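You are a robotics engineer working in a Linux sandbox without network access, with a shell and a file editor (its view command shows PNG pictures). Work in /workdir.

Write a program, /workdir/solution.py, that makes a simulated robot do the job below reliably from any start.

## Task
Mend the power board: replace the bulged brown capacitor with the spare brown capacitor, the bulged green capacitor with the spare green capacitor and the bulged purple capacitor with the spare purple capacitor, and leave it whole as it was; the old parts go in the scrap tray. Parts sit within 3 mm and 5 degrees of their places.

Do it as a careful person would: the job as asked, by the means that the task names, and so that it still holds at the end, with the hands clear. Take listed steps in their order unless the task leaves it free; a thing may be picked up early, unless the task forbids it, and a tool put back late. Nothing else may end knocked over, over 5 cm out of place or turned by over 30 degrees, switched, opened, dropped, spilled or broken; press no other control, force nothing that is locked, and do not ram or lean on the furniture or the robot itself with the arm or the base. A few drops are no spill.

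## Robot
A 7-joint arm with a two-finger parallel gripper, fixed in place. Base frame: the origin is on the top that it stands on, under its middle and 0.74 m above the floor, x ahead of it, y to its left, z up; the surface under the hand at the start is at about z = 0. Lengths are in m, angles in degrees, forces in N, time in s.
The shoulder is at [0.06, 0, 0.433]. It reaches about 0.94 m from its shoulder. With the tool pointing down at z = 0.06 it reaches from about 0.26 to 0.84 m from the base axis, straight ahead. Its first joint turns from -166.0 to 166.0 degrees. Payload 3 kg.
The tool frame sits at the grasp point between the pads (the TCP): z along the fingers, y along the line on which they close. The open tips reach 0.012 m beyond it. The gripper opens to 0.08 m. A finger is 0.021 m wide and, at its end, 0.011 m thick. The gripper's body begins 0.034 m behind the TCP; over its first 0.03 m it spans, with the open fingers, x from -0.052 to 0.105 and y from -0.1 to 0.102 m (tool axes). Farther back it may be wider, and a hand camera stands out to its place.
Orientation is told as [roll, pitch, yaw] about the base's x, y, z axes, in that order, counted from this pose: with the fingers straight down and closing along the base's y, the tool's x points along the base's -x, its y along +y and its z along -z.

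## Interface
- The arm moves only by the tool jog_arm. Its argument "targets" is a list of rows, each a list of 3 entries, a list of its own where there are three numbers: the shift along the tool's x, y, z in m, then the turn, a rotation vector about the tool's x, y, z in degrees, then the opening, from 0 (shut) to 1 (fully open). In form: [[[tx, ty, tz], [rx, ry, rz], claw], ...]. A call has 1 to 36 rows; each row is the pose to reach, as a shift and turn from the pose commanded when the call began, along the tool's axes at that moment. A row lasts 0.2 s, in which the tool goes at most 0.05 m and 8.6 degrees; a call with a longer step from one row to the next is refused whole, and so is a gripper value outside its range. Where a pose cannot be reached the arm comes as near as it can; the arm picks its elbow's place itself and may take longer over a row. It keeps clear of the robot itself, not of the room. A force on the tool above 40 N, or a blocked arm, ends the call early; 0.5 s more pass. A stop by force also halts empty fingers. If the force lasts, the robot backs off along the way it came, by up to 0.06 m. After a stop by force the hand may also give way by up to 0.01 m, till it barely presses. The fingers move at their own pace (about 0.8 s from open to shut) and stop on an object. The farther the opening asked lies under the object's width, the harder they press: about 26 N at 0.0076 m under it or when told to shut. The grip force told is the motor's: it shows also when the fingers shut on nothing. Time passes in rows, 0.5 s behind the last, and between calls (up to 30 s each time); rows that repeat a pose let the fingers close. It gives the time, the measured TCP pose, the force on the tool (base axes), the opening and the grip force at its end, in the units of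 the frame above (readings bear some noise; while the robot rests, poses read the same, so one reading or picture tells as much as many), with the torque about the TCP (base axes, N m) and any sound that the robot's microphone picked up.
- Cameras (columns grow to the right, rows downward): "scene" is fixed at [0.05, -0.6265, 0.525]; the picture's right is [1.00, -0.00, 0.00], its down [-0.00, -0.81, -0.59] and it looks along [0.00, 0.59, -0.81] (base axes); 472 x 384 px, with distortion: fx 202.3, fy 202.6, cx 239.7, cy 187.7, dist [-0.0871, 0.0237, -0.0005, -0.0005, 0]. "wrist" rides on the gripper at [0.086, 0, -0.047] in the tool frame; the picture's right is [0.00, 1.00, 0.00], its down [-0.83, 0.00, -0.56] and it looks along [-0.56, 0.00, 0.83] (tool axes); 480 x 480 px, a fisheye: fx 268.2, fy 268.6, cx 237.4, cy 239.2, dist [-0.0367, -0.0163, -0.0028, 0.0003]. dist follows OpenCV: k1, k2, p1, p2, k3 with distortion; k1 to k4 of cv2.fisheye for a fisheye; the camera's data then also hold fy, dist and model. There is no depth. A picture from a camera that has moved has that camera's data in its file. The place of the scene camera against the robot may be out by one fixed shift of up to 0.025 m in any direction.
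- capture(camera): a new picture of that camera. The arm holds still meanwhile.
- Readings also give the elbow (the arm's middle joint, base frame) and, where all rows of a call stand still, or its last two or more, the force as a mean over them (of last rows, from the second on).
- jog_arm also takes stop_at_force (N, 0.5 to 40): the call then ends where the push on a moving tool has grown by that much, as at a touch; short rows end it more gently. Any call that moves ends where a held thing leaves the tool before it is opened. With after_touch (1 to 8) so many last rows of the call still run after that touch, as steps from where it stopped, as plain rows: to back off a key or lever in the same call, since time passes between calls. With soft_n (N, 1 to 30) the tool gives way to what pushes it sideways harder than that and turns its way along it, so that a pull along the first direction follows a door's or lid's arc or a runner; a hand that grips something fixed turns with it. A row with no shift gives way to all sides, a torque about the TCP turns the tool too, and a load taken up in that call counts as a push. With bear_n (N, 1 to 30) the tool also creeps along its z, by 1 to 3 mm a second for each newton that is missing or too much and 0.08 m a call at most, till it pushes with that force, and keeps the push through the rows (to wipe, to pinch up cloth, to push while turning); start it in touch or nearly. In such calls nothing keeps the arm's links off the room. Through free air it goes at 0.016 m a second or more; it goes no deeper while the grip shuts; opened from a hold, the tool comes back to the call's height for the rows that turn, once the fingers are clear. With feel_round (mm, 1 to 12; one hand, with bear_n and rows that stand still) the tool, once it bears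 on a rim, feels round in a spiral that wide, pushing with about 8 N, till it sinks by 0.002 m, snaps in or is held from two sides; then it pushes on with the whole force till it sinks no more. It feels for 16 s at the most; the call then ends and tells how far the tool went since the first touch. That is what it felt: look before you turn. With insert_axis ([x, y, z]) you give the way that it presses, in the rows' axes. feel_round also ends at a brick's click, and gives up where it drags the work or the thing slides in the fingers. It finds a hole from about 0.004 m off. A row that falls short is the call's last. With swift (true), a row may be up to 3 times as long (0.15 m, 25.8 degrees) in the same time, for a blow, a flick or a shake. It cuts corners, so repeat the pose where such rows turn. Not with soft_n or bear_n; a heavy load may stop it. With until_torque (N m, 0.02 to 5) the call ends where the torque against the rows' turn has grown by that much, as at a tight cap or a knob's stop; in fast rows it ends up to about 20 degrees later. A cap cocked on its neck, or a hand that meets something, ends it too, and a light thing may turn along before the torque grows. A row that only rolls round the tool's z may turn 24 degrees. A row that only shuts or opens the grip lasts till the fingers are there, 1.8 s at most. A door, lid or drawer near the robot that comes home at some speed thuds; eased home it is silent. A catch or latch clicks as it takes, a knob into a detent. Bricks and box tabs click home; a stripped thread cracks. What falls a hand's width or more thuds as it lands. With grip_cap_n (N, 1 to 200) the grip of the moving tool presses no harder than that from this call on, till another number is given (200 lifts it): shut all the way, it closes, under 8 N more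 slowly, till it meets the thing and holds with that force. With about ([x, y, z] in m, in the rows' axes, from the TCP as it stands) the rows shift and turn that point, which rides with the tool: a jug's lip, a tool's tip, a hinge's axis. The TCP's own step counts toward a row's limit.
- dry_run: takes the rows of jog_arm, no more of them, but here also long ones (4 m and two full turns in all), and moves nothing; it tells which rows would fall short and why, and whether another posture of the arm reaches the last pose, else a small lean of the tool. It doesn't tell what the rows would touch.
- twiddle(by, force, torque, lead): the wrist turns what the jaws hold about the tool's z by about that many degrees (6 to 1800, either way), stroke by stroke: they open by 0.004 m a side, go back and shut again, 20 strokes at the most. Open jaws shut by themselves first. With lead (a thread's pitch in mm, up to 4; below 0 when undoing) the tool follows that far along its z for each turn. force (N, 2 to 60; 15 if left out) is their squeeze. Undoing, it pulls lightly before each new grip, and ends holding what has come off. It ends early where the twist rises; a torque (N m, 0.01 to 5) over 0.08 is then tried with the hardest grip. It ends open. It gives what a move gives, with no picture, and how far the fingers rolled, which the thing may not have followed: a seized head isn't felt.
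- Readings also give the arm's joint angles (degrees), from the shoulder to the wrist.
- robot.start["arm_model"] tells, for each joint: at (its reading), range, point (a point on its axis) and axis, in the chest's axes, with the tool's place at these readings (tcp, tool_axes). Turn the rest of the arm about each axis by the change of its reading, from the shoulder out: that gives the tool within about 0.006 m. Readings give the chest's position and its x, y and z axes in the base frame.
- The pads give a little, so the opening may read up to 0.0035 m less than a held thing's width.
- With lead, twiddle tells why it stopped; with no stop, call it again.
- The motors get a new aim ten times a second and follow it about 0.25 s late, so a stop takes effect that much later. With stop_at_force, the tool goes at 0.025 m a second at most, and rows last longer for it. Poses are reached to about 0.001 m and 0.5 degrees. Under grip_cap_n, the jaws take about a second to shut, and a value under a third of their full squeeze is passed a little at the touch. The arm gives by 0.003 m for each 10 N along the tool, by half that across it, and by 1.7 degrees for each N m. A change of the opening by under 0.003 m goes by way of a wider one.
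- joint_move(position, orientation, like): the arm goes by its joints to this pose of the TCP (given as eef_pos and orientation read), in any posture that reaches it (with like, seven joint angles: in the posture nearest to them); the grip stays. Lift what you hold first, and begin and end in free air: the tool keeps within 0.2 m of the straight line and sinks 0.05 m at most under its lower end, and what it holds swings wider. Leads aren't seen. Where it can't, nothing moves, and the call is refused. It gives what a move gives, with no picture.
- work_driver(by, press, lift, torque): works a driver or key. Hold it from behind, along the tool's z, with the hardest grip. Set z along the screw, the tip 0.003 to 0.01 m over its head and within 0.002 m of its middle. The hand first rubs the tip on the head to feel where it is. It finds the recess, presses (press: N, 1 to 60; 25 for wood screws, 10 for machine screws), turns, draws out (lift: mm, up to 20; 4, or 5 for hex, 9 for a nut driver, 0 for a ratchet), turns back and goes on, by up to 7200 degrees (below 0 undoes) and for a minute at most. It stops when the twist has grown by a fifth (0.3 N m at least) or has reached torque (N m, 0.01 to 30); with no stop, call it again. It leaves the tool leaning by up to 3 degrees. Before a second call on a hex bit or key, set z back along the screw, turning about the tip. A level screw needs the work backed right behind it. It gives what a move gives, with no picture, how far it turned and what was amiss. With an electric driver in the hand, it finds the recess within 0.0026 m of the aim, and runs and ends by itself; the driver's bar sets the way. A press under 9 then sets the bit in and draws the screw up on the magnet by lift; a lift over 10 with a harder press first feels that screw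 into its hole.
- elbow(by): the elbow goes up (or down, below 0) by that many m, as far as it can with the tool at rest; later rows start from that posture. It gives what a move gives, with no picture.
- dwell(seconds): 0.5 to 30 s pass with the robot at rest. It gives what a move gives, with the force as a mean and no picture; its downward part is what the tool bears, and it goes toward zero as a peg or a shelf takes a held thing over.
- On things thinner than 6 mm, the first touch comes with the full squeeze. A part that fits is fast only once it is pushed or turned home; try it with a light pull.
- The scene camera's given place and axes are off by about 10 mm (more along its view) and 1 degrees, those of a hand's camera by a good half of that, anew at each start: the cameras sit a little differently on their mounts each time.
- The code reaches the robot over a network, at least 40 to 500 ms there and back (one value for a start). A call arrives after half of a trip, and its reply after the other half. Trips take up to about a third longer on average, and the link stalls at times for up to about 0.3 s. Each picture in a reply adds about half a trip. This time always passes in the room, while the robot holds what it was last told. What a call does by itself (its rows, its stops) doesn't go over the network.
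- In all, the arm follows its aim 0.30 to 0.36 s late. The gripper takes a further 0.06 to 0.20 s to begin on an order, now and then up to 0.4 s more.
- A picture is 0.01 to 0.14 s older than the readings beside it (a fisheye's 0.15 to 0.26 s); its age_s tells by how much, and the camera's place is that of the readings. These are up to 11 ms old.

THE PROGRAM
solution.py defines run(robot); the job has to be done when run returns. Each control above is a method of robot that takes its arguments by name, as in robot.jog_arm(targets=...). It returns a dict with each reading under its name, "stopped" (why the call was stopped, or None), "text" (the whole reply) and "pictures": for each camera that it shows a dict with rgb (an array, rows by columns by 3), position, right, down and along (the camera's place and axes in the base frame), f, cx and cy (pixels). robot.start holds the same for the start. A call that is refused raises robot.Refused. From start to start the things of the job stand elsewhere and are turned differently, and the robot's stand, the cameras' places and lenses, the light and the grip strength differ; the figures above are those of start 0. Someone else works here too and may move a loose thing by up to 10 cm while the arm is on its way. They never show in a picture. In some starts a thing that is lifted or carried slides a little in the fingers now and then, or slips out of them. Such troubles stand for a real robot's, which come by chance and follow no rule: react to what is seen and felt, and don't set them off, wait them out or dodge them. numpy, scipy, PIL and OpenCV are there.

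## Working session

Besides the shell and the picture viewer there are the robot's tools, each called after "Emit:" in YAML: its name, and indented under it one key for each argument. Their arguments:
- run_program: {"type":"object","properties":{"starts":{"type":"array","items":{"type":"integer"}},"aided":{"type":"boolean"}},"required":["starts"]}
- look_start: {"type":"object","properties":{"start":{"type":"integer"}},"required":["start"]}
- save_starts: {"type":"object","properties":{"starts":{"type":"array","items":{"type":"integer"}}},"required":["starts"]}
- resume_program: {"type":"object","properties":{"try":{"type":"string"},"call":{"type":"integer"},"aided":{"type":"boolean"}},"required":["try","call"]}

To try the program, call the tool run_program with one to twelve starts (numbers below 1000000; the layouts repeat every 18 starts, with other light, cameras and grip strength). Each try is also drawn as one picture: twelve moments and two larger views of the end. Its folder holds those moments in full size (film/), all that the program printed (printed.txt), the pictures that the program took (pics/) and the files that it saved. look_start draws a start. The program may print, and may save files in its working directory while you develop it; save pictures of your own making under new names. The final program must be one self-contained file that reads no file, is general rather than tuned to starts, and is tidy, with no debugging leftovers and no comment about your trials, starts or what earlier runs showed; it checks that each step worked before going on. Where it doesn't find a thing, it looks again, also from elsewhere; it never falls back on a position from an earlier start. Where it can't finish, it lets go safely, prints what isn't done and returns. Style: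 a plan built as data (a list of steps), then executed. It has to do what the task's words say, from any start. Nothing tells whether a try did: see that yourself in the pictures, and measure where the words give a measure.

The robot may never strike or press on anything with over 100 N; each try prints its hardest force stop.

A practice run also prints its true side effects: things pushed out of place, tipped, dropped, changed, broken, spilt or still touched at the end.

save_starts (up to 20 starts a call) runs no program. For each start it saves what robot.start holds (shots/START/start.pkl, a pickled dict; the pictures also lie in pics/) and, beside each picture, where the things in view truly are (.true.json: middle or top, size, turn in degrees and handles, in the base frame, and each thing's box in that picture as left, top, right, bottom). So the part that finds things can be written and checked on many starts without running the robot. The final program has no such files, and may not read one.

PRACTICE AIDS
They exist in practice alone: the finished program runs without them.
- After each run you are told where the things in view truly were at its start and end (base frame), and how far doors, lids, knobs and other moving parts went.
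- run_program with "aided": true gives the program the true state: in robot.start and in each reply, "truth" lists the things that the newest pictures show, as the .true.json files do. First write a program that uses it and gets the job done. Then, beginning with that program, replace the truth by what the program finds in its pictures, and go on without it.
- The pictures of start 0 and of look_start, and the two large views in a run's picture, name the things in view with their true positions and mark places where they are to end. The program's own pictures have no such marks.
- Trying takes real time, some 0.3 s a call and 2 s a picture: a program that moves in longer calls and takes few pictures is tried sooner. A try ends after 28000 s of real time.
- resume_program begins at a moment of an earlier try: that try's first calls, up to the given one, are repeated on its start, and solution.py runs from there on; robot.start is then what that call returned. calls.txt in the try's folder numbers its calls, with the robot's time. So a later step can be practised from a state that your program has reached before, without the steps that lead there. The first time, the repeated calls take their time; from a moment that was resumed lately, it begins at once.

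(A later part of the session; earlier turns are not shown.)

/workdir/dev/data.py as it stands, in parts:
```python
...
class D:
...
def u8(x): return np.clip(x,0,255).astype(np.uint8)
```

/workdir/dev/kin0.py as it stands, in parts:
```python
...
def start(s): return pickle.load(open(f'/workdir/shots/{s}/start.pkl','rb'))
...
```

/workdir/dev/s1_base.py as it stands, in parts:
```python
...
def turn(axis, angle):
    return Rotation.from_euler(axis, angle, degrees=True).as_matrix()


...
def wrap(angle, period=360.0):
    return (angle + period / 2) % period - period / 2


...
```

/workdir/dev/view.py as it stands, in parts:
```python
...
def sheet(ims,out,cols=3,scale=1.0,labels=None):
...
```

```bash
cd /workdir/dev; cat s3_picture.py data.py dbg.py view.py kin0.py
```

```text
# --------------------------------------------------------------------------- pictures

MAT_COLOUR = np.array([70.0, 97.0, 113.0])


def tint_of(colours):
    """Red and blue against green, on a log scale: what stays the same in light and shade."""
    logs = np.log(np.maximum(colours, 0) + 2.0)
    return logs[..., [0, 2]] - logs[..., 1:2]


class Camera:
    """A camera's lens, its colour cast and its pose on what carries it."""

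    def __init__(self, data, carrier=(np.zeros(3), np.eye(3))):
        self.focal, self.middle = np.array([data["f"], data["fy"]]), np.array([data["cx"], data["cy"]])
        self.distortion, self.fisheye = np.array(data["dist"], float), data["model"] == "fisheye"
        axes = Rotation.from_matrix(np.column_stack([data["right"], data["down"], data["along"]])).as_matrix()
        self.offset, self.axes = carrier[1].T @ (data["position"] - carrier[0]), carrier[1].T @ axes
        self.gain = None

    def pixels(self, points):
        """Where points given in the camera's own frame show."""
        sideways = np.hypot(points[..., 0], points[..., 1]) + 1e-12
        angle = np.arctan2(sideways, points[..., 2])
        if self.fisheye:
            radius = angle * np.polyval([*self.distortion[::-1], 1], np.minimum(angle, 1.3) ** 2)
        else:
            plain = np.tan(np.minimum(angle, 1.4))
            radius = plain * np.polyval([*self.distortion[[1, 0]], 1], np.minimum(plain, 1.7) ** 2)
        return points[..., :2] * (radius / sideways)[..., None] * self.focal + self.middle

    def rays(self, pixels):
        """The directions, in the camera's own frame, that pixels look along."""
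        angles = np.linspace(0, 1.25, 400)
        radii = (self.pixels(np.column_stack([np.sin(angles), 0 * angles, np.cos(angles)])) - self.middle)[:, 0]
        flat = (pixels - self.middle) / self.focal
        radius = np.linalg.norm(flat, axis=-1, keepdims=True) + 1e-12
        angle = np.interp(radius, radii / self.focal[0], angles)
        return np.concatenate([flat / radius * np.sin(angle), np.cos(angle)], -1)

    def balance(self, rgb):
        """Take out the colour cast, as told by the mat (the bluest large thing) in the camera's first picture."""
        if self.gain is None:
            smooth = cv2.blur(rgb, (5, 5))
            tint = tint_of(smooth[smooth[..., 1] > 30])
            blueness = tint[:, 1] - tint[:, 0]
            mat = tint[blueness > np.percentile(blueness, 97) - 0.15]
            red, blue = np.exp(tint_of(MAT_COLOUR) - np.median(mat, axis=0))
            self.gain = np.array([red, 1, blue], np.float32)
        return rgb * self.gain


class Picture:
    """A picture, with the tool's pose and the opening of the jaws if it is the hand camera's."""

    def __init__(self, rgb, camera, carrier=(np.zeros(3), np.eye(3)), opening=None):
        self.camera, self.carrier = camera, carrier
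        self.rgb = camera.balance(np.asarray(rgb, np.float32))
        self.smooth = cv2.GaussianBlur(self.rgb, (0, 0), 0.7)
        self.tint, self.light = tint_of(self.smooth).astype(np.float32), self.smooth.max(-1)
        self.grid = lattice(np.arange(rgb.shape[0]), np.arange(rgb.shape[1]))[..., ::-1]
        self.clear = np.ones(rgb.shape[:2], bool) if opening is None else self.beside_hand(opening)

    def beside_hand(self, opening):
        """The pixels that neither the rim of the lens nor the hand takes."""
        hidden = (np.linalg.norm(self.grid - self.camera.middle, axis=-1) > 1.0 * self.camera.focal[0]).astype(np.uint8)
        finger = fingers(opening)[:, :3]
        for side in (-1, 1):
            for depth in (0.01, 0.0, -0.02):
                part = finger[(finger[:, 1] * side > 0) & (np.abs(finger[:, 2] - depth + 0.002) < 0.0125)]
                cv2.fillConvexPoly(hidden, cv2.convexHull(self.pixels_on_tool(part).astype(np.int32)), 1)
        front = self.pixels_on_tool(spheres([0.018], np.linspace(-0.11, 0.11, 21), [-0.031], 0)[:, :3])
        cv2.fillPoly(hidden, [np.vstack([front, [[1000, 1000], [-500, 1000]]]).astype(np.int32)], 1)
        return cv2.dilate(hidden, np.ones((9, 9), np.uint8)) == 0

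    @property
    def position(self):
        return self.carrier[0] + self.carrier[1] @ self.camera.offset

    @property
    def axes(self):
        return self.carrier[1] @ self.camera.axes

    def pixels(self, points):
        return self.camera.pixels((points - self.position) @ self.axes)

    def pixels_on_tool(self, points):
        return self.camera.pixels((points - self.camera.offset) @ self.camera.axes)

    def on_plane(self, pixels, z):
        """The points at height z that the pixels show; far away for those that look too level."""
        rays = self.camera.rays(pixels) @ self.axes.T
        return self.position + rays * (z - self.position[2]) / np.minimum(rays[..., 2:], -1e-3)

    @staticmethod
    def read(image, pixels):
        """The values of an image at any pixel positions; 0 outside it."""
        flat = pixels.reshape(-1, 2).astype(np.float32)
        rows = np.pad(flat, ((0, -len(flat) % 1000), (0, 0))).reshape(-1, 1000, 2)
        values = cv2.remap(np.asarray(image, np.float32), rows, None, cv2.INTER_LINEAR)
        return values.reshape((-1,) + image.shape[2:])[:len(flat)].reshape(pixels.shape[:-1] + image.shape[2:])

    def sample(self, image, points):
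        return self.read(image, self.pixels(points))

    def shows(self, points):
        return self.sample(self.clear, points) > 0.99


import glob,pickle,os
exec(''.join(open(f'/workdir/dev/{f}').read() for f in sorted(os.listdir('/workdir/dev')) if f[0]=='s' and f[1].isdigit() and f.endswith('.py')))
from view import sheet,log
np.set_printoptions(precision=3,suppress=True,linewidth=170)
def pose_of(o): return np.array(o['eef_pos']),axes_from_angles(o['orientation'])
class D:
    def __init__(s,n=None,run=None):
        L=log(run or (f'018_start{n}' if n<2 else f'019_start{n}' if n<10 else f'020_start{n}')+'/'); s.L=L; st=s.start=L[0][2]
        s.cam=Camera(st['pictures']['wrist'],pose_of(st)); s.scam=Camera(st['pictures']['scene']); s.scene=Picture(st['pictures']['scene']['rgb'],s.scam)
        s.P={}; s.all=[]; last=st
        for i,(c,k,o) in enumerate(L):
            if c=='T': s.T=o; s.th=k['th']
            elif c=='capture' and 'wrist' in o['pictures']:
                p=Picture(o['pictures']['wrist']['rgb'],s.cam,pose_of(last),last['opening']); p.i=i; p.truth={t['name']:t for t in o.get('truth') or []}; p.raw=o['pictures']['wrist']['rgb']; s.P.setdefault(k.get('name'),[]).append(p); s.all.append(p)
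            elif isinstance(o,dict) and 'eef_pos' in o: last=o
def u8(x): return np.clip(x,0,255).astype(np.uint8)
import pickle as _pk, time as _tm
np.set_printoptions(precision=3, suppress=True, linewidth=170)
class Rec:
    def __init__(s, r): s.r=r; s.start=r.start; s.Refused=r.Refused; s.log=[('start',{},r.start)]; s.last=r.start
    def __getattr__(s, n):
        def f(**k):
            try: o=getattr(s.r,n)(**k)
            except s.r.Refused as e:
                s.log.append((n,k,'REFUSED '+str(e))); print(f'   [{len(s.log)-1}] REFUSED',n,str(e)[:200]); raise
            s.log.append((n,k,o))
            if 'eef_pos' in o: s.last=o
            if n=='dry_run' and 'would fall' in o['text']: print(f'   [{len(s.log)-1}] dry',o['text'][:250])
            if n=='joint_move' and np.abs(np.array(o['joint angles'])-k['like']).max()>3: print(f'   [{len(s.log)-1}] posture differs',np.round(k['like']),o['joint angles'])
            if o.get('stopped') and 'as was asked' not in o['stopped']: print(f'   [{len(s.log)-1}] stopped',o['stopped'][:200])
            return o
        return f
    def save(s): _pk.dump(s.log,open('log.pkl','wb'))
def truth(o):
    t=o.get('truth') or []
    return {x['name']:x for x in t}
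import pickle,cv2,numpy as np,sys
def load(run): return pickle.load(open(f'/workdir/runs/{run}/shots.pkl','rb'))
def sheet(ims,out,cols=3,scale=1.0,labels=None):
    H=max(i.shape[0] for i in ims); W=max(i.shape[1] for i in ims); L=[]
    for k,i in enumerate(ims):
        c=np.zeros((H,W,3),np.uint8); i=i if i.ndim==3 else np.dstack([i]*3); c[:i.shape[0],:i.shape[1]]=i[:,:,::-1]
        if scale!=1: c=cv2.resize(c,None,fx=scale,fy=scale,interpolation=cv2.INTER_CUBIC if scale>1 else cv2.INTER_AREA)
        if labels: cv2.putText(c,str(labels[k]),(4,16),0,0.5,(0,255,255),1)
        L.append(c)
    while len(L)%cols: L.append(np.zeros_like(L[0]))
    cv2.imwrite(out,np.vstack([np.hstack(L[i:i+cols]) for i in range(0,len(L),cols)]))
def ray(pic,uv):
    K=np.array([[pic['f'],0,pic['cx']],[0,pic['fy'],pic['cy']],[0,0,1]]); uv=np.array(uv,float).reshape(-1,1,2)
    n=(cv2.fisheye.undistortPoints(uv,K,np.array(pic['dist'],float)) if pic['model']=='fisheye' else cv2.undistortPoints(uv,K,np.array(pic['dist'],float))).reshape(-1,2)
    return n[:,:1]*pic['right']+n[:,1:]*pic['down']+pic['along']
def onz(pic,uv,z):
    d=ray(pic,uv); return pic['position']+d*((z-pic['position'][2])/d[:,2:])
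def log(run):
    import glob
    return pickle.load(open((glob.glob(f'/workdir/runs/{run}/log.pkl')+glob.glob(f'/workdir/runs/{run}*/log.pkl'))[0],'rb'))
def pics(run,cam=None):
    return [(i,p['rgb']) for i,(n,k,o) in enumerate(log(run)) if n=='capture' for c,p in o['pictures'].items() if cam in (None,c)]
import numpy as np,pickle,json,glob
from scipy.spatial.transform import Rotation as Rot
from xlib import *
np.set_printoptions(precision=3,suppress=True,linewidth=170)
def start(s): return pickle.load(open(f'/workdir/shots/{s}/start.pkl','rb'))
def things(s):
    T={}
    for f in glob.glob(f'/workdir/shots/{s}/pics/*.true.json'):
        for t in json.load(open(f))['things']: T[t['name']]=t
    return T
def rod(a,t):
    K=np.array([[0,-a[2],a[1]],[a[2],0,-a[0]],[-a[1],a[0],0]]); return np.eye(3)+np.sin(t)*K+(1-np.cos(t))*K@K
class Kin:
    def __init__(s,st):
        m=st['arm_model']; C=np.array(st['chest axes']).T; c=np.array(st['chest position'])
        s.at=np.array(m['at']); s.lo,s.hi=np.array(m['range']).T; s.P=np.array(m['point'])@C.T+c; s.A=np.array(m['axis'])@C.T; s.A/=np.linalg.norm(s.A,axis=1)[:,None]
        s.p=C@m['tcp']+c; s.R=C@np.array(m['tool_axes']).T
    def fk(s,q):
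        R=np.eye(3); t=np.zeros(3); P=[];A=[]
        for i in range(7):
            p=R@s.P[i]+t; a=R@s.A[i]; P.append(p); A.append(a); Q=rod(a,np.radians(q[i]-s.at[i])); R=Q@R; t=Q@(t-p)+p
        return R@s.p+t,R@s.R,np.array(P),np.array(A)
    def ik(s,q,p,R,n=30):
        q=np.array(q,float)
        for k in range(n):
            pp,RR,P,A=s.fk(q); e=np.r_[p-pp,0.2*Rot.from_matrix(R@RR.T).as_rotvec()]
            if np.linalg.norm(e)<1e-4: return q,True
            J=np.vstack([np.cross(A,pp-P).T,0.2*A.T]); free=np.ones(7,bool)
            for it in range(3):
                Jf=J*free; d=np.degrees(Jf.T@np.linalg.solve(Jf@Jf.T+1e-5*np.eye(6),e)); bad=((q>=s.hi)&(d>0))|((q<=s.lo)&(d<0))
                if not bad.any(): break
                free&=~bad
            d*=min(1,20/max(abs(d).max(),1e-9)); q=np.clip(q+d,s.lo,s.hi)
        return q,False
if __name__=='__main__':
  for s in range(18):
    st=start(s); K=Kin(st); p,R,P,A=K.fk(st['joint angles']); T=things(s)
    b=T['dead power board']; c=np.array(b['centre'])+Rz(b['yaw'])@[-0.03,-0.036,0]; r=np.hypot(c[0]-0.06,c[1]); az=np.degrees(np.arctan2(c[1],c[0]-0.06))
    zs=[z for z in np.arange(0.04,0.3,0.005) if K.ik([az,10,0,165,0,-10,az],np.array([c[0],c[1],z]),toolR(0),8)[0][3]<173]
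    print(s,'fkerr',((p-st['eef_pos'])*1000).round(1),Rot.from_matrix(R@rpy2R(st['orientation']).T).as_rotvec(degrees=True).round(1),'sock',c[:2],'r',r.round(3),'az',az.round(),'zmax',max(zs).round(3) if zs else None,st['chest position'],st['arm_model']['at'][:3])
  p,R,P,A=K.fk(np.zeros(7)); print(p,R,P,A,sep='\n')
```

```bash
cd /workdir/dev; cat cal0.py tb.py e13.py e11.py e12.py
```

```text
from view import *
from xlib import *
from scipy.optimize import least_squares
from scipy.ndimage import map_coordinates
np.set_printoptions(precision=2,suppress=True,linewidth=150)
def proj(pic,R,p,X):
    c=(X-p)@R; r=np.hypot(c[...,0],c[...,1])+1e-12; th=np.arctan2(r,c[...,2]); k=pic['dist']; t2=th*th
    d=th*(1+t2*(k[0]+t2*(k[1]+t2*(k[2]+t2*k[3]))))/r
    return np.stack([pic['f']*c[...,0]*d+pic['cx'],pic['fy']*c[...,1]*d+pic['cy']],-1)
NOM=np.column_stack([[0,1,0],[-0.8268,0,-0.5625],[-0.5625,0,0.8268]])
def given(s,src):
    pic=s['pic']
    if src=='cam':
        R=Rot.from_matrix(np.column_stack([pic['right'],pic['down'],pic['along']])).as_matrix(); return R,np.array(pic['position'])
    return s['R']@Rot.from_matrix(NOM).as_matrix(), s['p']+s['R']@np.array([0.0857,0,-0.047])
def pose(s,x,src):
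    R,p=given(s,src); return R@Rot.from_rotvec(x[3:6]*np.pi/180).as_matrix(), p+R@x[:3]/1000
def edgepts(hx,hy):
    P=[];N=[]
    for t in np.linspace(-0.9,0.9,30):
        for sg in (1,-1):
            P+=[(t*hx,sg*hy,0),(sg*hx,t*hy,0)]; N+=[(0,sg,0),(sg,0,0)]
    return np.array(P),np.array(N,float)
def world(x,P): return P@Rz(x[8]).T+np.array([x[6],x[7],x[9]])/1000
def fit(S,x0,src,free,verbose=True):
    x=x0.copy()
    for W in [14,6,3,3]:
        obs=[]
        P,N=edgepts(x[10]/1000,x[11]/1000)
        for s in S:
            im=s['pic']['rgb'].astype(float); o=im[...,0]-im[...,2]
            R,p=pose(s,x,src); uv=proj(s['pic'],R,p,world(x,P)); T=np.cross(N,[0,0,1])
            t=proj(s['pic'],R,p,world(x,P+T*1e-3))-uv; n=np.stack([t[:,1],-t[:,0]],1); n/=np.linalg.norm(n,axis=1)[:,None]
            n*=np.sign(((proj(s['pic'],R,p,world(x,P+N*1e-3))-uv)*n).sum(1))[:,None]
            ds=np.arange(-W-3,W+3.01,0.25); q=uv[:,None]+n[:,None]*ds[None,:,None]
            pr=map_coordinates(o,[q[...,1],q[...,0]],order=1,cval=np.nan)
            g=pr[:,:-8]-pr[:,8:]; g=np.nan_to_num(g); dd=ds[4:-4]; k=np.argmax(g[:,8:-8],1)+8; i=np.arange(len(k))
            w=np.clip(g-0.5*g[i,k][:,None],0,None)*(abs(np.arange(g.shape[1])-k[:,None])<=8); d=(w*dd).sum(1)/(w.sum(1)+1e-9)
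            ok=(g[i,k]>30)&(pr[i,np.minimum(k+16,pr.shape[1]-1)]<15)&(pr[i,k-8]>60)&(uv[:,1]<420)
            obs.append((s,ok,(uv+n*d[:,None])[ok],n[ok]))
        def res(y,split=False):
            z=x.copy(); z[free]=y; P,N=edgepts(z[10]/1000,z[11]/1000)
            r=[((proj(s['pic'],*pose(s,z,src),world(z,P[ok]))-q)*n).sum(1)+z[12] for s,ok,q,n in obs]
            return r if split else np.concatenate(r)
        o=least_squares(res,x[free],loss='cauchy',f_scale=max(W/6,0.3)); x[free]=o.x
    if verbose: print(src,x,'med',np.array([np.median(abs(r)) for r in res(o.x,True)]))
    return x
if __name__=='__main__':
    S=[s for s in load('011_start4') if s['name']=='cal']
    x0=np.array([0,0,0,0,0,0,304,-46,8,30,100,70,0.])
    for src in ['cam','eef']:
        fit(S,x0,src,list(range(13)))
        x=fit(S,x0,src,[0,1,2,3,4,5,6,7,8,12])
    x=fit(S,x0,'cam',list(range(13)))
    s=S[1]; R,p=pose(s,x,'cam'); gx,gy=np.meshgrid(np.arange(-0.12,0.12,0.0002),np.arange(0.09,-0.09,-0.0002))
    uv=proj(s['pic'],R,p,world(x,np.stack([gx,gy,0*gx],-1))).astype(np.float32)
    im=cv2.remap(s['pic']['rgb'],uv[...,0],uv[...,1],cv2.INTER_CUBIC)[:,:,::-1].copy()
    for k in range(-12,13):
        cv2.line(im,(600+50*k,0),(600+50*k,12),(255,255,255)); cv2.putText(im,str(k*10),(590+50*k,25),0,0.4,(255,255,255))
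        cv2.line(im,(0,450-50*k),(12,450-50*k),(255,255,255)); cv2.putText(im,str(k*10),(14,454-50*k),0,0.4,(255,255,255))
    cv2.imwrite('../v/a.png',im)
class TB:
    def __init__(s,T,edge,th):
        b=T['dead power board']; l=T.get('repair leaflet') or dict(centre=turn('z',th)@np.array([0.478,edge+0.49,0]),yaw=th)
        s.B=[Block(turn('z',th)@np.array([0.5,edge+0.4,0]),th,(1.0,0.4),0.0),Block(np.array(b['centre']),b['yaw'],(0.112,0.082),0.062)]
        for k in range(6): s.B.append(Block(np.array(l['centre'])+level(l['yaw']+90)*(k*0.016),l['yaw'],(0.21,0.097-k*0.016),(k+1)*0.0442))
    def distance(s,P): return np.min([b.distance(P) for b in s.B],0)
def run(robot):
    robot=Rec(robot)
    try: go(robot)
    finally: robot.save()
def tools(robot,a):
    def rep(tag,n=None,goal=None):
        x=truth(robot.last).get(n); o=robot.last
        print(f'[{len(robot.log)-1}] t{o["t"]}',tag,(a.position*1000).round(1),o['orientation'],'F',a.force,'op',a.opening,a.heard,'STOP' if a.stopped else '',(x['centre'],x['yaw'],x['tilt']) if x else '',a.posture.round().astype(int), '' if goal is None else f'err {((a.position-goal[0])*1000).round(1)} {turn_vector(a.axes@goal[1].T).round(1)}')
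    def shot(): robot.capture(camera='wrist')
    return rep,shot
CAMP=np.array([0.0857,0,-0.047]); CAMA=np.array([-0.5625,0,0.8268])
def view(target,dist,h,tilt):
    R=hand_axes(h,tilt); return np.array(target)-R@(CAMP+CAMA*dist),R
class Roof:
    def distance(s,P): return P[...,2]-0.28
def go(robot):
    T=truth(robot.start); a=Arm(robot,Roof()); rep,shot0=tools(robot,a)
    def shot(name):
        o=robot.capture(camera='wrist'); T.update(truth(o)); robot.log[-1][1]['name']=name
    def look(name,t,d,hs,tilt):
        try: a.reach([(0,[view(t,d,h,tilt)]) for h in hs]); shot(name)
        except Setback: print('cannot',name,t,d,hs,tilt)
    a.jaws=0.08; a.jog(at_height(a.position,max(0.36,a.position[2])))
    b=np.array(T['dead power board']['centre']); th=45*round((heading_of(b)-8)/45) if 'scrap' not in T else 45*round((heading_of(T['scrap']['top'])-10)/45)
    a.jog(turn('z',th)@np.array([0.52,0.0,0.36]))
    for x,y in ((0.48,0.03),(0.3,0.0),(0.68,-0.03),(0.5,0.17)):
        t=turn('z',th)@np.array([x,y,0]); look('survey',t,0.45,heading_of(t)+np.array([180,135,225,90,270]),28)
    ly=(turn('z',-th)@T['repair leaflet']['centre'])[1]
    a.bench=TB(T,-0.3,th); a.bench.B.append(Block(turn('z',th)@np.array([0.9,ly+0.1,0]),th,(0.2,0.2),0.14))
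    b=at_height(b,0.03); by=T['dead power board']['yaw']
    for d,h,tilt in ((0.25,180,34),(0.2,270,15),(0.19,90,20),(0.2,0,0),(0.17,200,10)): look('board',b,d,by+h+np.array([0,-20,20]),tilt)
    for c in ('brown','green','purple'):
        s=T[f'spare {c} capacitor']; look(c,s['centre'],0.16,np.arange(0,360,45),34); look(c,s['centre'],0.14,heading_of(a.axes[:,0])+np.array([90,-90,60,-60]),5)
    look('foam',T['spares tray']['centre'],0.2,np.arange(0,360,45),25)
    look('tray',T['scrap tray']['centre'],0.22,np.arange(0,360,45),25)
    robot.log.append(('T',dict(th=th),T))
def go(robot):
    T=truth(robot.start); e=-0.213
    a=Arm(robot,TB(T,e,0)); rep,shot=tools(robot,a)
    a.jog(a.position+0.1*UP); a.set_jaws(0.03)
    by=T['dead power board']['yaw']; o=np.array(T['bulged brown capacitor']['centre'])
    ways=[(0,[(at_height(o,0.1),hand_axes(h)),(at_height(o,0.058),hand_axes(h))]) for h in by+np.arange(0,360,45)]
    w=ways[a.reach(ways)][1]; rep('hover',goal=w[0]); shot()
    a.jog(*w[1],step=0.01,stop_at_force=5); rep('down',goal=w[1]); a.set_jaws(0); rep('grip','bulged brown capacitor')
    a.jog(a.position+0.045*UP,step=0.008); rep('pull','bulged brown capacitor'); shot()
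    t=np.array(T['scrap']['top']); ways=[(0,[(at_height(t,0.1),hand_axes(h)),(at_height(t,0.03),hand_axes(h))]) for h in np.arange(0,360,90)]
    a.load=spheres([0],[0],[0.025],0.01)
    w=ways[a.reach(ways)][1]; rep('tray',goal=w[0]); a.jog(*w[1],step=0.01,stop_at_force=3); a.set_jaws(0.03); a.load=a.load[:0]; a.jog(*w[0])
    n='spare brown capacitor'; s=T[n]; c=np.array(s['centre']); d=s['yaw']-90; g=c-level(d)*0.003; R=hand_axes(d)
    w=[(at_height(g,0.06),R),(at_height(g,0.0155),R)]; a.reach([(0,w)],margin=-0.03); rep('over',goal=w[0]); shot(); a.jog(*w[1],step=0.01,stop_at_force=5); a.set_jaws(0); rep('grip',n,w[1]); a.jog(*w[0])
    q=np.array([0.40,e+0.006+0.016,0.0155]); R=hand_axes(90); q2=q+[0,-0.012,0]
    q[0]=0.497; q2[0]=0.497
    w=[(at_height(q,0.06),R),(q,R)]
    a.reach([(0,w)],margin=0.002); rep('edge',goal=w[0]); a.jog(*w[1],step=0.01,stop_at_force=3); a.set_jaws(0.025); rep('laid',n,w[1]); a.jog(*w[0]); shot()
    H=hand_axes(90,90); w=[(at_height(q2,0.05),H),(at_height(q2,0.0115),H)]
    a.reach([(0,w)],margin=0.002); rep('level',n,w[0]); shot(); robot.capture(camera='scene')
    a.jog(at_height(q2,0.006),H,step=0.004,stop_at_force=3); rep('touch',n); a.rest(); rep('touch',n)
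    a.jog(a.position+0.002*UP); rep('up',n); shot(); a.set_jaws(0); rep('grip',n); shot()
    a.jog(a.position+0.04*UP); shot(); a.reach([(0,[(np.array([0.47,-0.1,0.1]),hand_axes(90))])]); rep('upright',n); shot()
def go(robot):
    T=truth(robot.start); e=-0.213; n='spare brown capacitor'
    T.setdefault('repair leaflet',dict(centre=[0.478,0.262,0],yaw=8))
    robot.start.setdefault('arm_model',MODEL)
    a=Arm(robot,TB(T,e,0)); rep,shot=tools(robot,a); a.jaws=0
    sock=np.array([0.2790,-0.0853,0]); off=np.array([-0.0040,0,0])
    def pose(z,d=(0,0),dy=0,at=sock,h=-86):
        R=hand_axes(h+dy); return at_height(at+[d[0]/1000,d[1]/1000,0],z)-R@off,R
    a.reach([(0,[pose(0.11),pose(0.06)])],margin=-0.01); rep('hover',n,pose(0.11)); shot()
    a.jog(*pose(0.085)); shot()
    def attempt(d,dy,feel=None,at=sock,h=-86,z=0.06,bear=10):
        a.jog(*pose(z+0.02,d,dy,at,h)); a.jog(*pose(z+0.009,d,dy,at,h),step=0.006); 
        a.jog(*pose(z-0.004,d,dy,at,h),step=0.005,stop_at_force=3 if feel else 8); rep(f'try {d} {dy}',n,pose(z,d,dy,at,h))
        if feel and a.position[2]>z+0.003:
            o=robot.jog_arm(targets=a.rows([a.pose]*3),bear_n=bear,feel_round=feel); a.read(o); rep('  feel',n,pose(z,(0,0),0,at,h)); print('     ',o['stopped'],o['text'][:0],{k:v for k,v in o.items() if 'feel' in k or 'went' in k})
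        a.jog(at_height(a.position,z+0.02),step=0.005); rep('  out',n)
    attempt((0,0),0)
    for dy in (4,-4,7,-7,10,-10): attempt((0,0),dy)
    for d in ((2,0),(0,-2),(-2,2)): attempt(d,0,3)
    attempt((1.5,0),5,3); attempt((0,0),12,3)
    print(truth(robot.last)['dead power board'])
    f=np.array([0.603,-0.078,0])
    a.jog(a.position+0.03*UP); a.reach([(0,[pose(0.09,at=f,h=-90),pose(0.043,at=f,h=-90)])]); shot()
    attempt((0,0),0,None,f,-90,0.043); print(truth(robot.last).get('spares tray'))
    attempt((2,0),0,3,f,-90,0.043); print(truth(robot.last).get('spares tray'))
    a.jog(a.position+0.03*UP); a.reach([(0,[pose(0.09,at=f,h=90),pose(0.043,at=f,h=90)])]); shot()
    attempt((0,0),0,3,f,90,0.043); print(truth(robot.last).get('spares tray'))
```

```bash
cd /workdir/dev; cat > t.py <<'E'
from data import *
d=D(4)
sheet([u8(d.scene.rgb)]+[u8(p.rgb) for p in d.P['survey']+d.P['board']+d.P['foam']+d.P['tray']],'../v/a.png',cols=4)
for k,v in d.T.items(): print(k,{a:b for a,b in v.items() if a not in('name','box')})
E
python t.py
```

```text
dead power board {'centre': [0.304, -0.046, 0.031], 'size': [0.224, 0.164, 0.062], 'yaw': 8.0, 'tilt': 0, 'foot_top_z': [0.0, 0.062]}
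spare brown capacitor {'centre': [0.464, 0.087, 0.009], 'size': [0.018, 0.018, 0.038], 'yaw': -92.0, 'tilt': 90, 'foot_top_z': [-0.001, 0.019]}
spare green capacitor {'centre': [0.538, -0.181, 0.008], 'size': [0.016, 0.016, 0.031], 'yaw': -151.0, 'tilt': 90, 'foot_top_z': [-0.001, 0.017]}
spare purple capacitor {'centre': [0.458, -0.186, 0.006], 'size': [0.013, 0.013, 0.027], 'yaw': 157.0, 'tilt': 90, 'foot_top_z': [-0.001, 0.014]}
bulged brown capacitor {'centre': [0.279, -0.085, 0.045], 'size': [0.018, 0.018, 0.042], 'yaw': 8.0, 'tilt': 0, 'foot_top_z': [0.024, 0.066]}
bulged green capacitor {'centre': [0.349, -0.038, 0.041], 'size': [0.016, 0.016, 0.034], 'yaw': 8.0, 'tilt': 0, 'foot_top_z': [0.024, 0.059]}
bulged purple capacitor {'centre': [0.388, -0.071, 0.039], 'size': [0.013, 0.013, 0.03], 'yaw': 8.0, 'tilt': 0, 'foot_top_z': [0.024, 0.054]}
scrap {'top': [0.569, 0.054, 0.004], 'size': [0.144, 0.104], 'yaw': -1.0}
repair leaflet {'centre': [0.478, 0.262, 0.133], 'size': [0.42, 0.193, 0.265], 'yaw': 8.0, 'tilt': 0, 'foot_top_z': [0.0, 0.265]}
scrap tray {'centre': [0.569, 0.054, 0.014], 'size': [0.15, 0.11, 0.028], 'yaw': -1.0, 'tilt': 0, 'foot_top_z': [0.0, 0.028]}
dust blower {'centre': [0.735, 0.213, 0.059], 'size': [0.022, 0.022, 0.118], 'yaw': 180.0, 'tilt': 0, 'foot_top_z': [0.0, 0.118]}
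dusting brush {'centre': [0.73, 0.283, 0.065], 'size': [0.024, 0.024, 0.13], 'yaw': 180.0, 'tilt': 0, 'foot_top_z': [0.0, 0.13]}
spares tray {'centre': [0.603, -0.078, 0.007], 'size': [0.14, 0.07, 0.013], 'yaw': 4.0, 'tilt': 0, 'foot_top_z': [0.0, 0.013]}
swab tube {'centre': [0.805, 0.213, 0.047], 'size': [0.026, 0.026, 0.094], 'yaw': 0.0, 'tilt': 0, 'foot_top_z': [0.0, 0.094]}
screen spray {'centre': [0.8, 0.283, 0.062], 'size': [0.034, 0.034, 0.124], 'yaw': 0.0, 'tilt': 0, 'foot_top_z': [0.0, 0.124]}
orange plug {'centre': [0.216, 0.228, 0.009], 'size': [0.014, 0.009, 0.024], 'yaw': 0.0, 'tilt': 90, 'foot_top_z': [0.004, 0.013]}
red plug {'centre': [0.181, 0.228, 0.009], 'size': [0.011, 0.009, 0.024], 'yaw': 0.0, 'tilt': 90, 'foot_top_z': [0.004, 0.013]}
yellow screen cloth {'centre': [0.949, -0.049, 0.019], 'corners': [[0.958, -0.166, 0.015], [1.046, -0.111, 0.011], [0.976, 0.048, 0.003], [0.892, 0.029, 0.004]], 'top_z': 0.064}
purple plug {'centre': [0.146, 0.228, 0.009], 'size': [0.014, 0.009, 0.024], 'yaw': 0.0, 'tilt': 90, 'foot_top_z': [0.004, 0.013]}
pink plug {'centre': [0.111, 0.228, 0.009], 'size': [0.011, 0.009, 0.024], 'yaw': 0.0, 'tilt': 90, 'foot_top_z': [0.004, 0.013]}
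orange lead {'centre': [0.216, 0.341, 0.006], 'corners': [[0.216, 0.239, 0.009], [0.216, 0.239, 0.009], [0.216, 0.443, 0.009], [0.216, 0.443, 0.009]], 'top_z': 0.009}
red lead {'centre': [0.181, 0.341, 0.006], 'corners': [[0.181, 0.239, 0.009], [0.181, 0.239, 0.009], [0.181, 0.443, 0.009], [0.181, 0.443, 0.009]], 'top_z': 0.009}
white plug {'centre': [0.076, 0.228, 0.009], 'size': [0.018, 0.009, 0.024], 'yaw': 0.0, 'tilt': 90, 'foot_top_z': [0.004, 0.013]}
```

View /workdir/v/a.png

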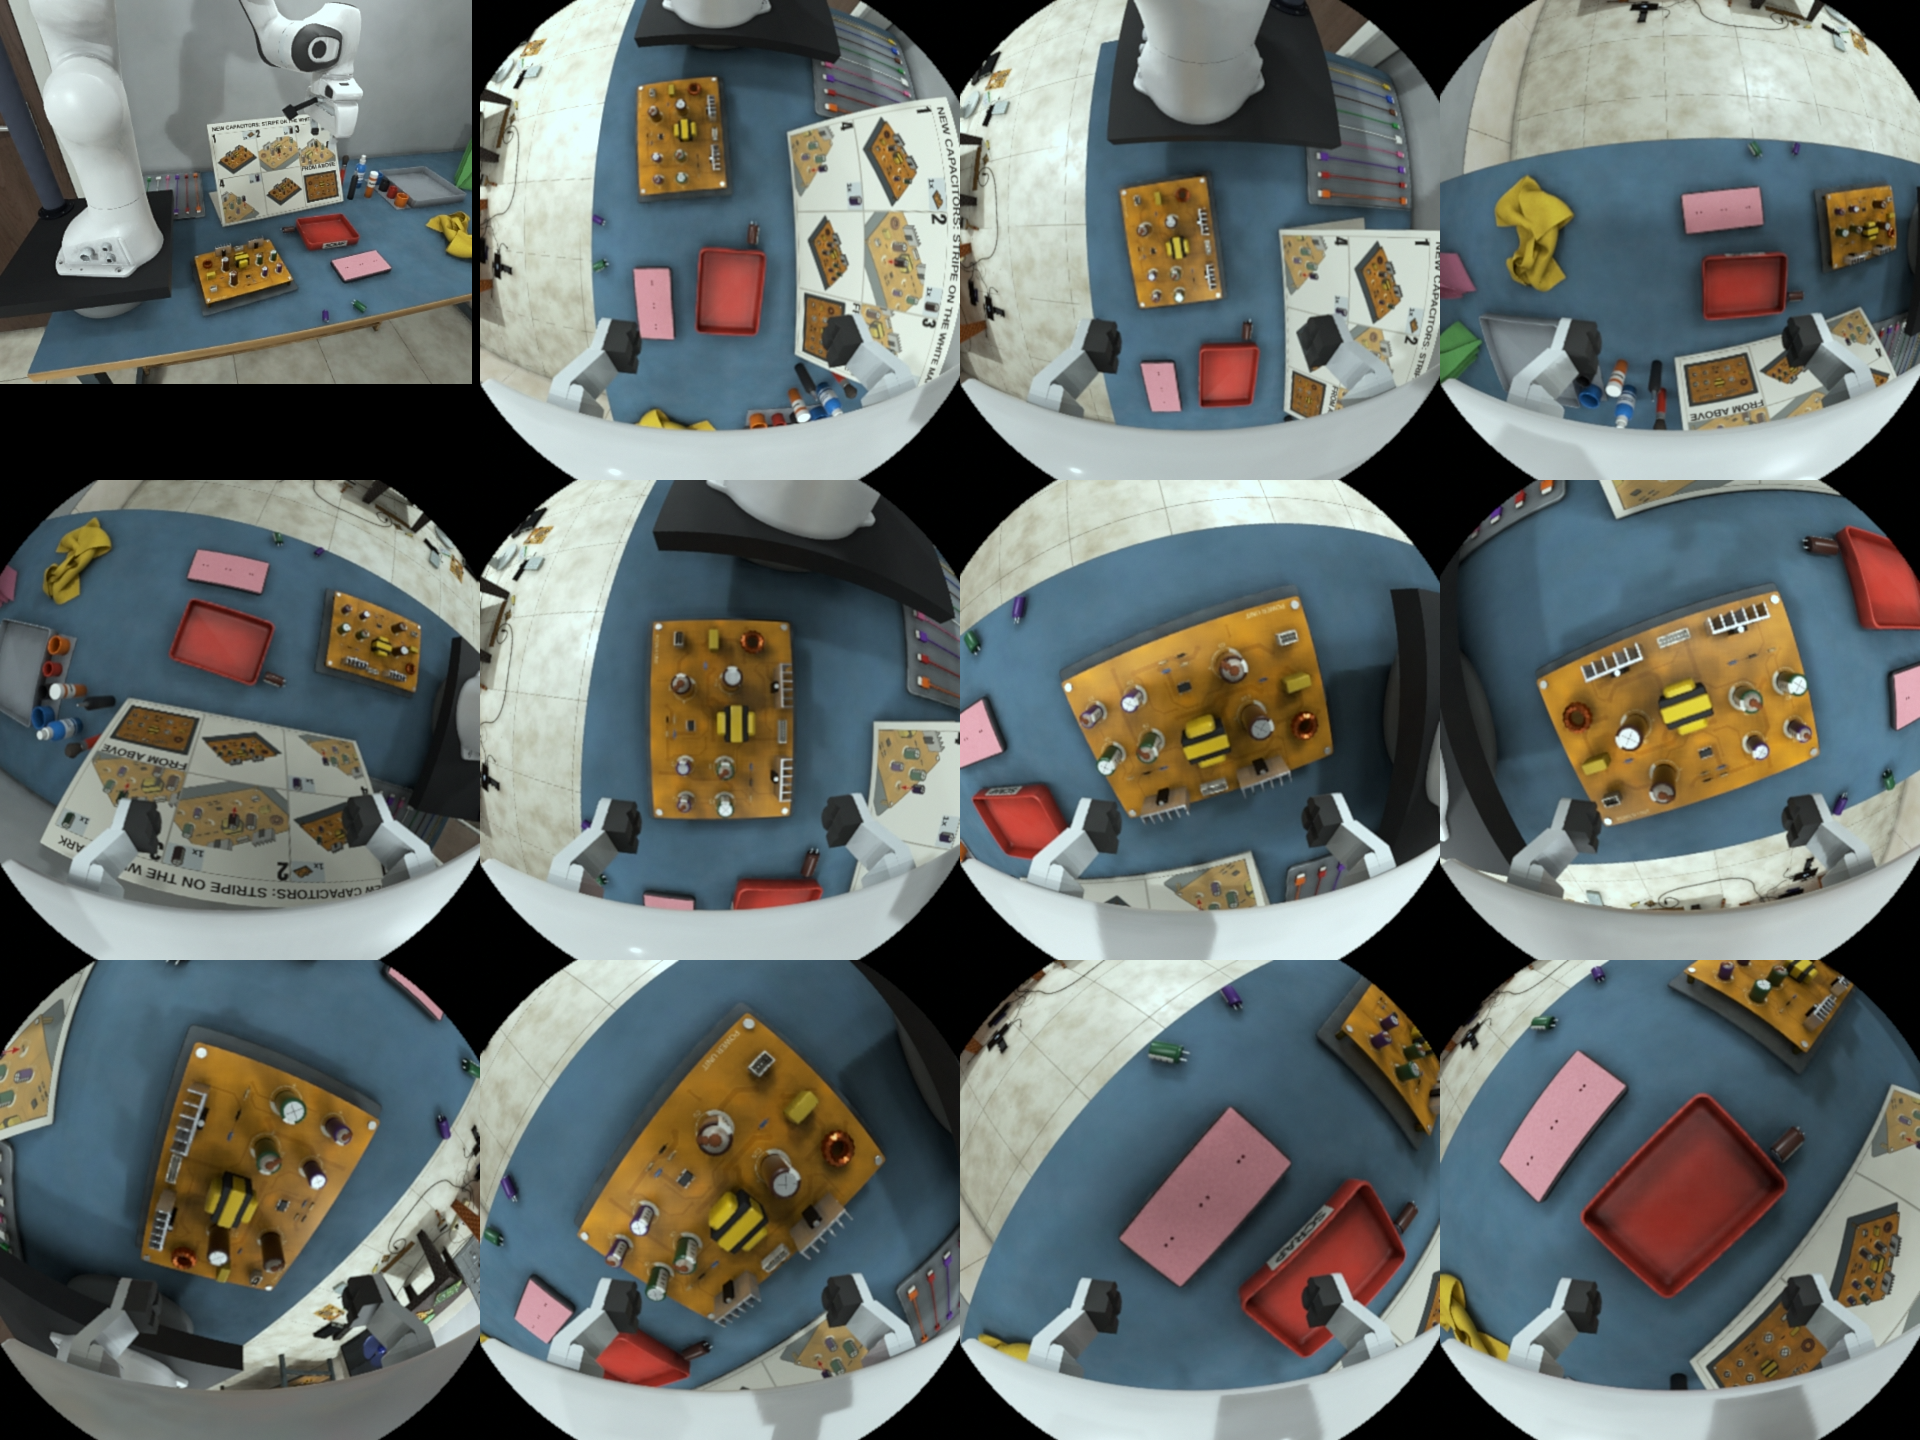

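```bash
cd /workdir/dev; cat > t.py <<'E'
from data import *
ims=[]
for n in range(18):
    d=D(n); R=turn('z',-d.th); ims.append(u8(d.scene.rgb))
    def f(k):
        t=d.T.get(k)
        if not t: return 'none'
        c=R@t['centre']; return f"({c[0]*1000:4.0f},{c[1]*1000:4.0f},{wrap(t['yaw']-d.th):4.0f}{'U' if t['tilt']<45 and 'cap' in k else ''})"
    print(n,d.th,'board',f('dead power board'),'tray',f('scrap tray'),'foam',f('spares tray'),'leaf',f('repair leaflet'),*[f(f'spare {c} capacitor') for c in('brown','green','purple')],'cam',(R@d.scene.position).round(2),'tcp',(R@d.start['eef_pos']).round(2))
sheet(ims,'../v/a.png',cols=4)
E
python t.py
```

```text
0 -90 board ( 310, 132,   2) tray ( 542, 168,  -2) foam ( 593, -28, -15) leaf ( 479, 417,  10) ( 457, -25,-175) ( 522,  81, -24) ( 653,  57,  95) cam [0.63 0.05 0.52] tcp [0.35 0.34 0.25]
1 45 board ( 286,-104, -23) tray ( 585,  -6,  -9) foam ( 532,-132,   2) leaf ( 484, 245,  -5) ( 629,-230, -94) ( 552,-189, -16) ( 655,-175,-138) cam [-0.06 -0.61  0.53] tcp [0.48 0.24 0.28]
2 0 board ( 304,  -3, -19) tray ( 570,  69, -24) foam ( 552,-136,   6) leaf ( 472, 301,  -5) ( 698, -89,-180) ( 484,-149, -55U) ( 632, -53,-173) cam [ 0.06 -0.62  0.7 ] tcp [0.49 0.13 0.35]
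3 -45 board ( 294,  35,  -1) tray ( 523,  66,  -4) foam ( 565, -86,  -3) leaf ( 431, 283,  -4) ( 397,-114,  15) ( 237,-189, 174) ( 561,-171,  62) cam [ 0.48 -0.4   0.69] tcp [ 0.53 -0.06  0.36]
4 0 board ( 304, -46,   8) tray ( 569,  54,  -1) foam ( 603, -78,   4) leaf ( 478, 262,   8) ( 464,  87, -92) ( 538,-181,-151) ( 458,-186, 157) cam [ 0.23 -0.47  0.54] tcp [0.54 0.12 0.28]
5 0 board ( 297, 108, -24) tray ( 589, 175,  -9) foam ( 562,  11,   5) leaf ( 476, 380,   5) ( 459, -21, -19) ( 724,  64,  37) ( 422, -48, -91) cam [ 0.24 -0.62  0.54] tcp [ 0.39 -0.24  0.3 ]
6 0 board ( 328, 121, -22) tray ( 599, 162,   2) foam ( 555,   3,   0) leaf ( 483, 385,   4) ( 579,  69, -22) ( 619, -68, 172) ( 453, -90, 116) cam [ 0.39 -0.61  0.54] tcp [0.47 0.12 0.34]
7 0 board ( 298,  20, -13) tray ( 526,  48,  13) foam ( 525, -96,  -2) leaf ( 472, 282,   6) ( 697, -48, -95) ( 680,-182,-118) ( 778,  -8, -16) cam [ 0.23 -0.61  0.55] tcp [0.46 0.21 0.34]
8 0 board ( 310,  24,  34) tray ( 569,  96,   7) foam ( 574, -42,   4) leaf ( 472, 327,  -4) ( 586,-118, -59) ( 531,-127,-117) ( 709, -33, 149) cam [ 0.24 -0.48  0.69] tcp [ 0.47 -0.1   0.35]
9 0 board ( 300,  88,  -4) tray ( 525, 175,   0) foam ( 607,   6,   2) leaf ( 481, 370,  -5) ( 506,   4, -36) ( 576,  40, -70U) ( 457, -18, -90) cam [ 0.24 -0.48  0.53] tcp [ 0.46 -0.24  0.31]
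10 0 board ( 321,  29,  22) tray ( 598,  24, 168) foam ( 555, -97,   0) leaf ( 482, 296,  -7) ( 526,-162, -85) ( 690, -95,-149) ( 771, -44, -45) cam [ 0.24 -0.47  0.54] tcp [0.46 0.32 0.3 ]
11 0 board ( 319, 103, -24) tray ( 591, 143, -19) foam ( 552, -25,  -2) leaf ( 471, 385,   1) ( 697,  46, 122) ( 669, -79, 161) ( 348, -67, 156) cam [ 0.41 -0.47  0.53] tcp [0.52 0.1  0.26]
12 -45 board ( 305,  85, -32) tray ( 559, 172,  13) foam ( 555,   4,   0) leaf ( 479, 395,  -8) ( 669, -76, 178) ( 502,  38, -62U) ( 554,  54,  41) cam [ 0.49 -0.39  0.53] tcp [ 0.5  -0.03  0.34]
13 45 board ( 318, -76, -25) tray ( 594,  -0,   1) foam ( 549,-135,  10) leaf ( 470, 226,  -1) ( 687,-116, 170) ( 622,-181,-174) ( 687,-187, 139) cam [-0.18 -0.49  0.53] tcp [ 0.33 -0.33  0.34]
14 0 board ( 300, -10,  -3) tray ( 598,  40,  -4) foam ( 555, -97,   0) leaf ( 483, 317,   0) ( 462,-148, -51) ( 474, -13,  94) ( 538,-186,  48) cam [ 0.08 -0.49  0.69] tcp [ 0.47 -0.1   0.29]
15 0 board ( 314, -56, -25) tray ( 604,  64,  21) foam ( 611, -95,  14) leaf ( 483, 292,  -5) ( 734,-166,-108) ( 709, -91, 107) ( 691, -48,  95) cam [ 0.06 -0.47  0.69] tcp [0.48 0.03 0.3 ]
16 0 board ( 320,  73,  26) tray ( 583, 174,  13) foam ( 558,  23,  -1) leaf ( 475, 384,   6) ( 586, -65,  69) ( 644, -80, 179) ( 665,  44,  85) cam [ 0.39 -0.62  0.69] tcp [0.52 0.18 0.33]
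17 -45 board ( 294,   6, -34) tray ( 590,  66,   4) foam ( 566, -71,  -1) leaf ( 481, 307,   5) ( 680,-127, -59) ( 453, -95, 119) ( 554,-152, 122) cam [ 0.48 -0.4   0.53] tcp [0.35 0.28 0.27]
```

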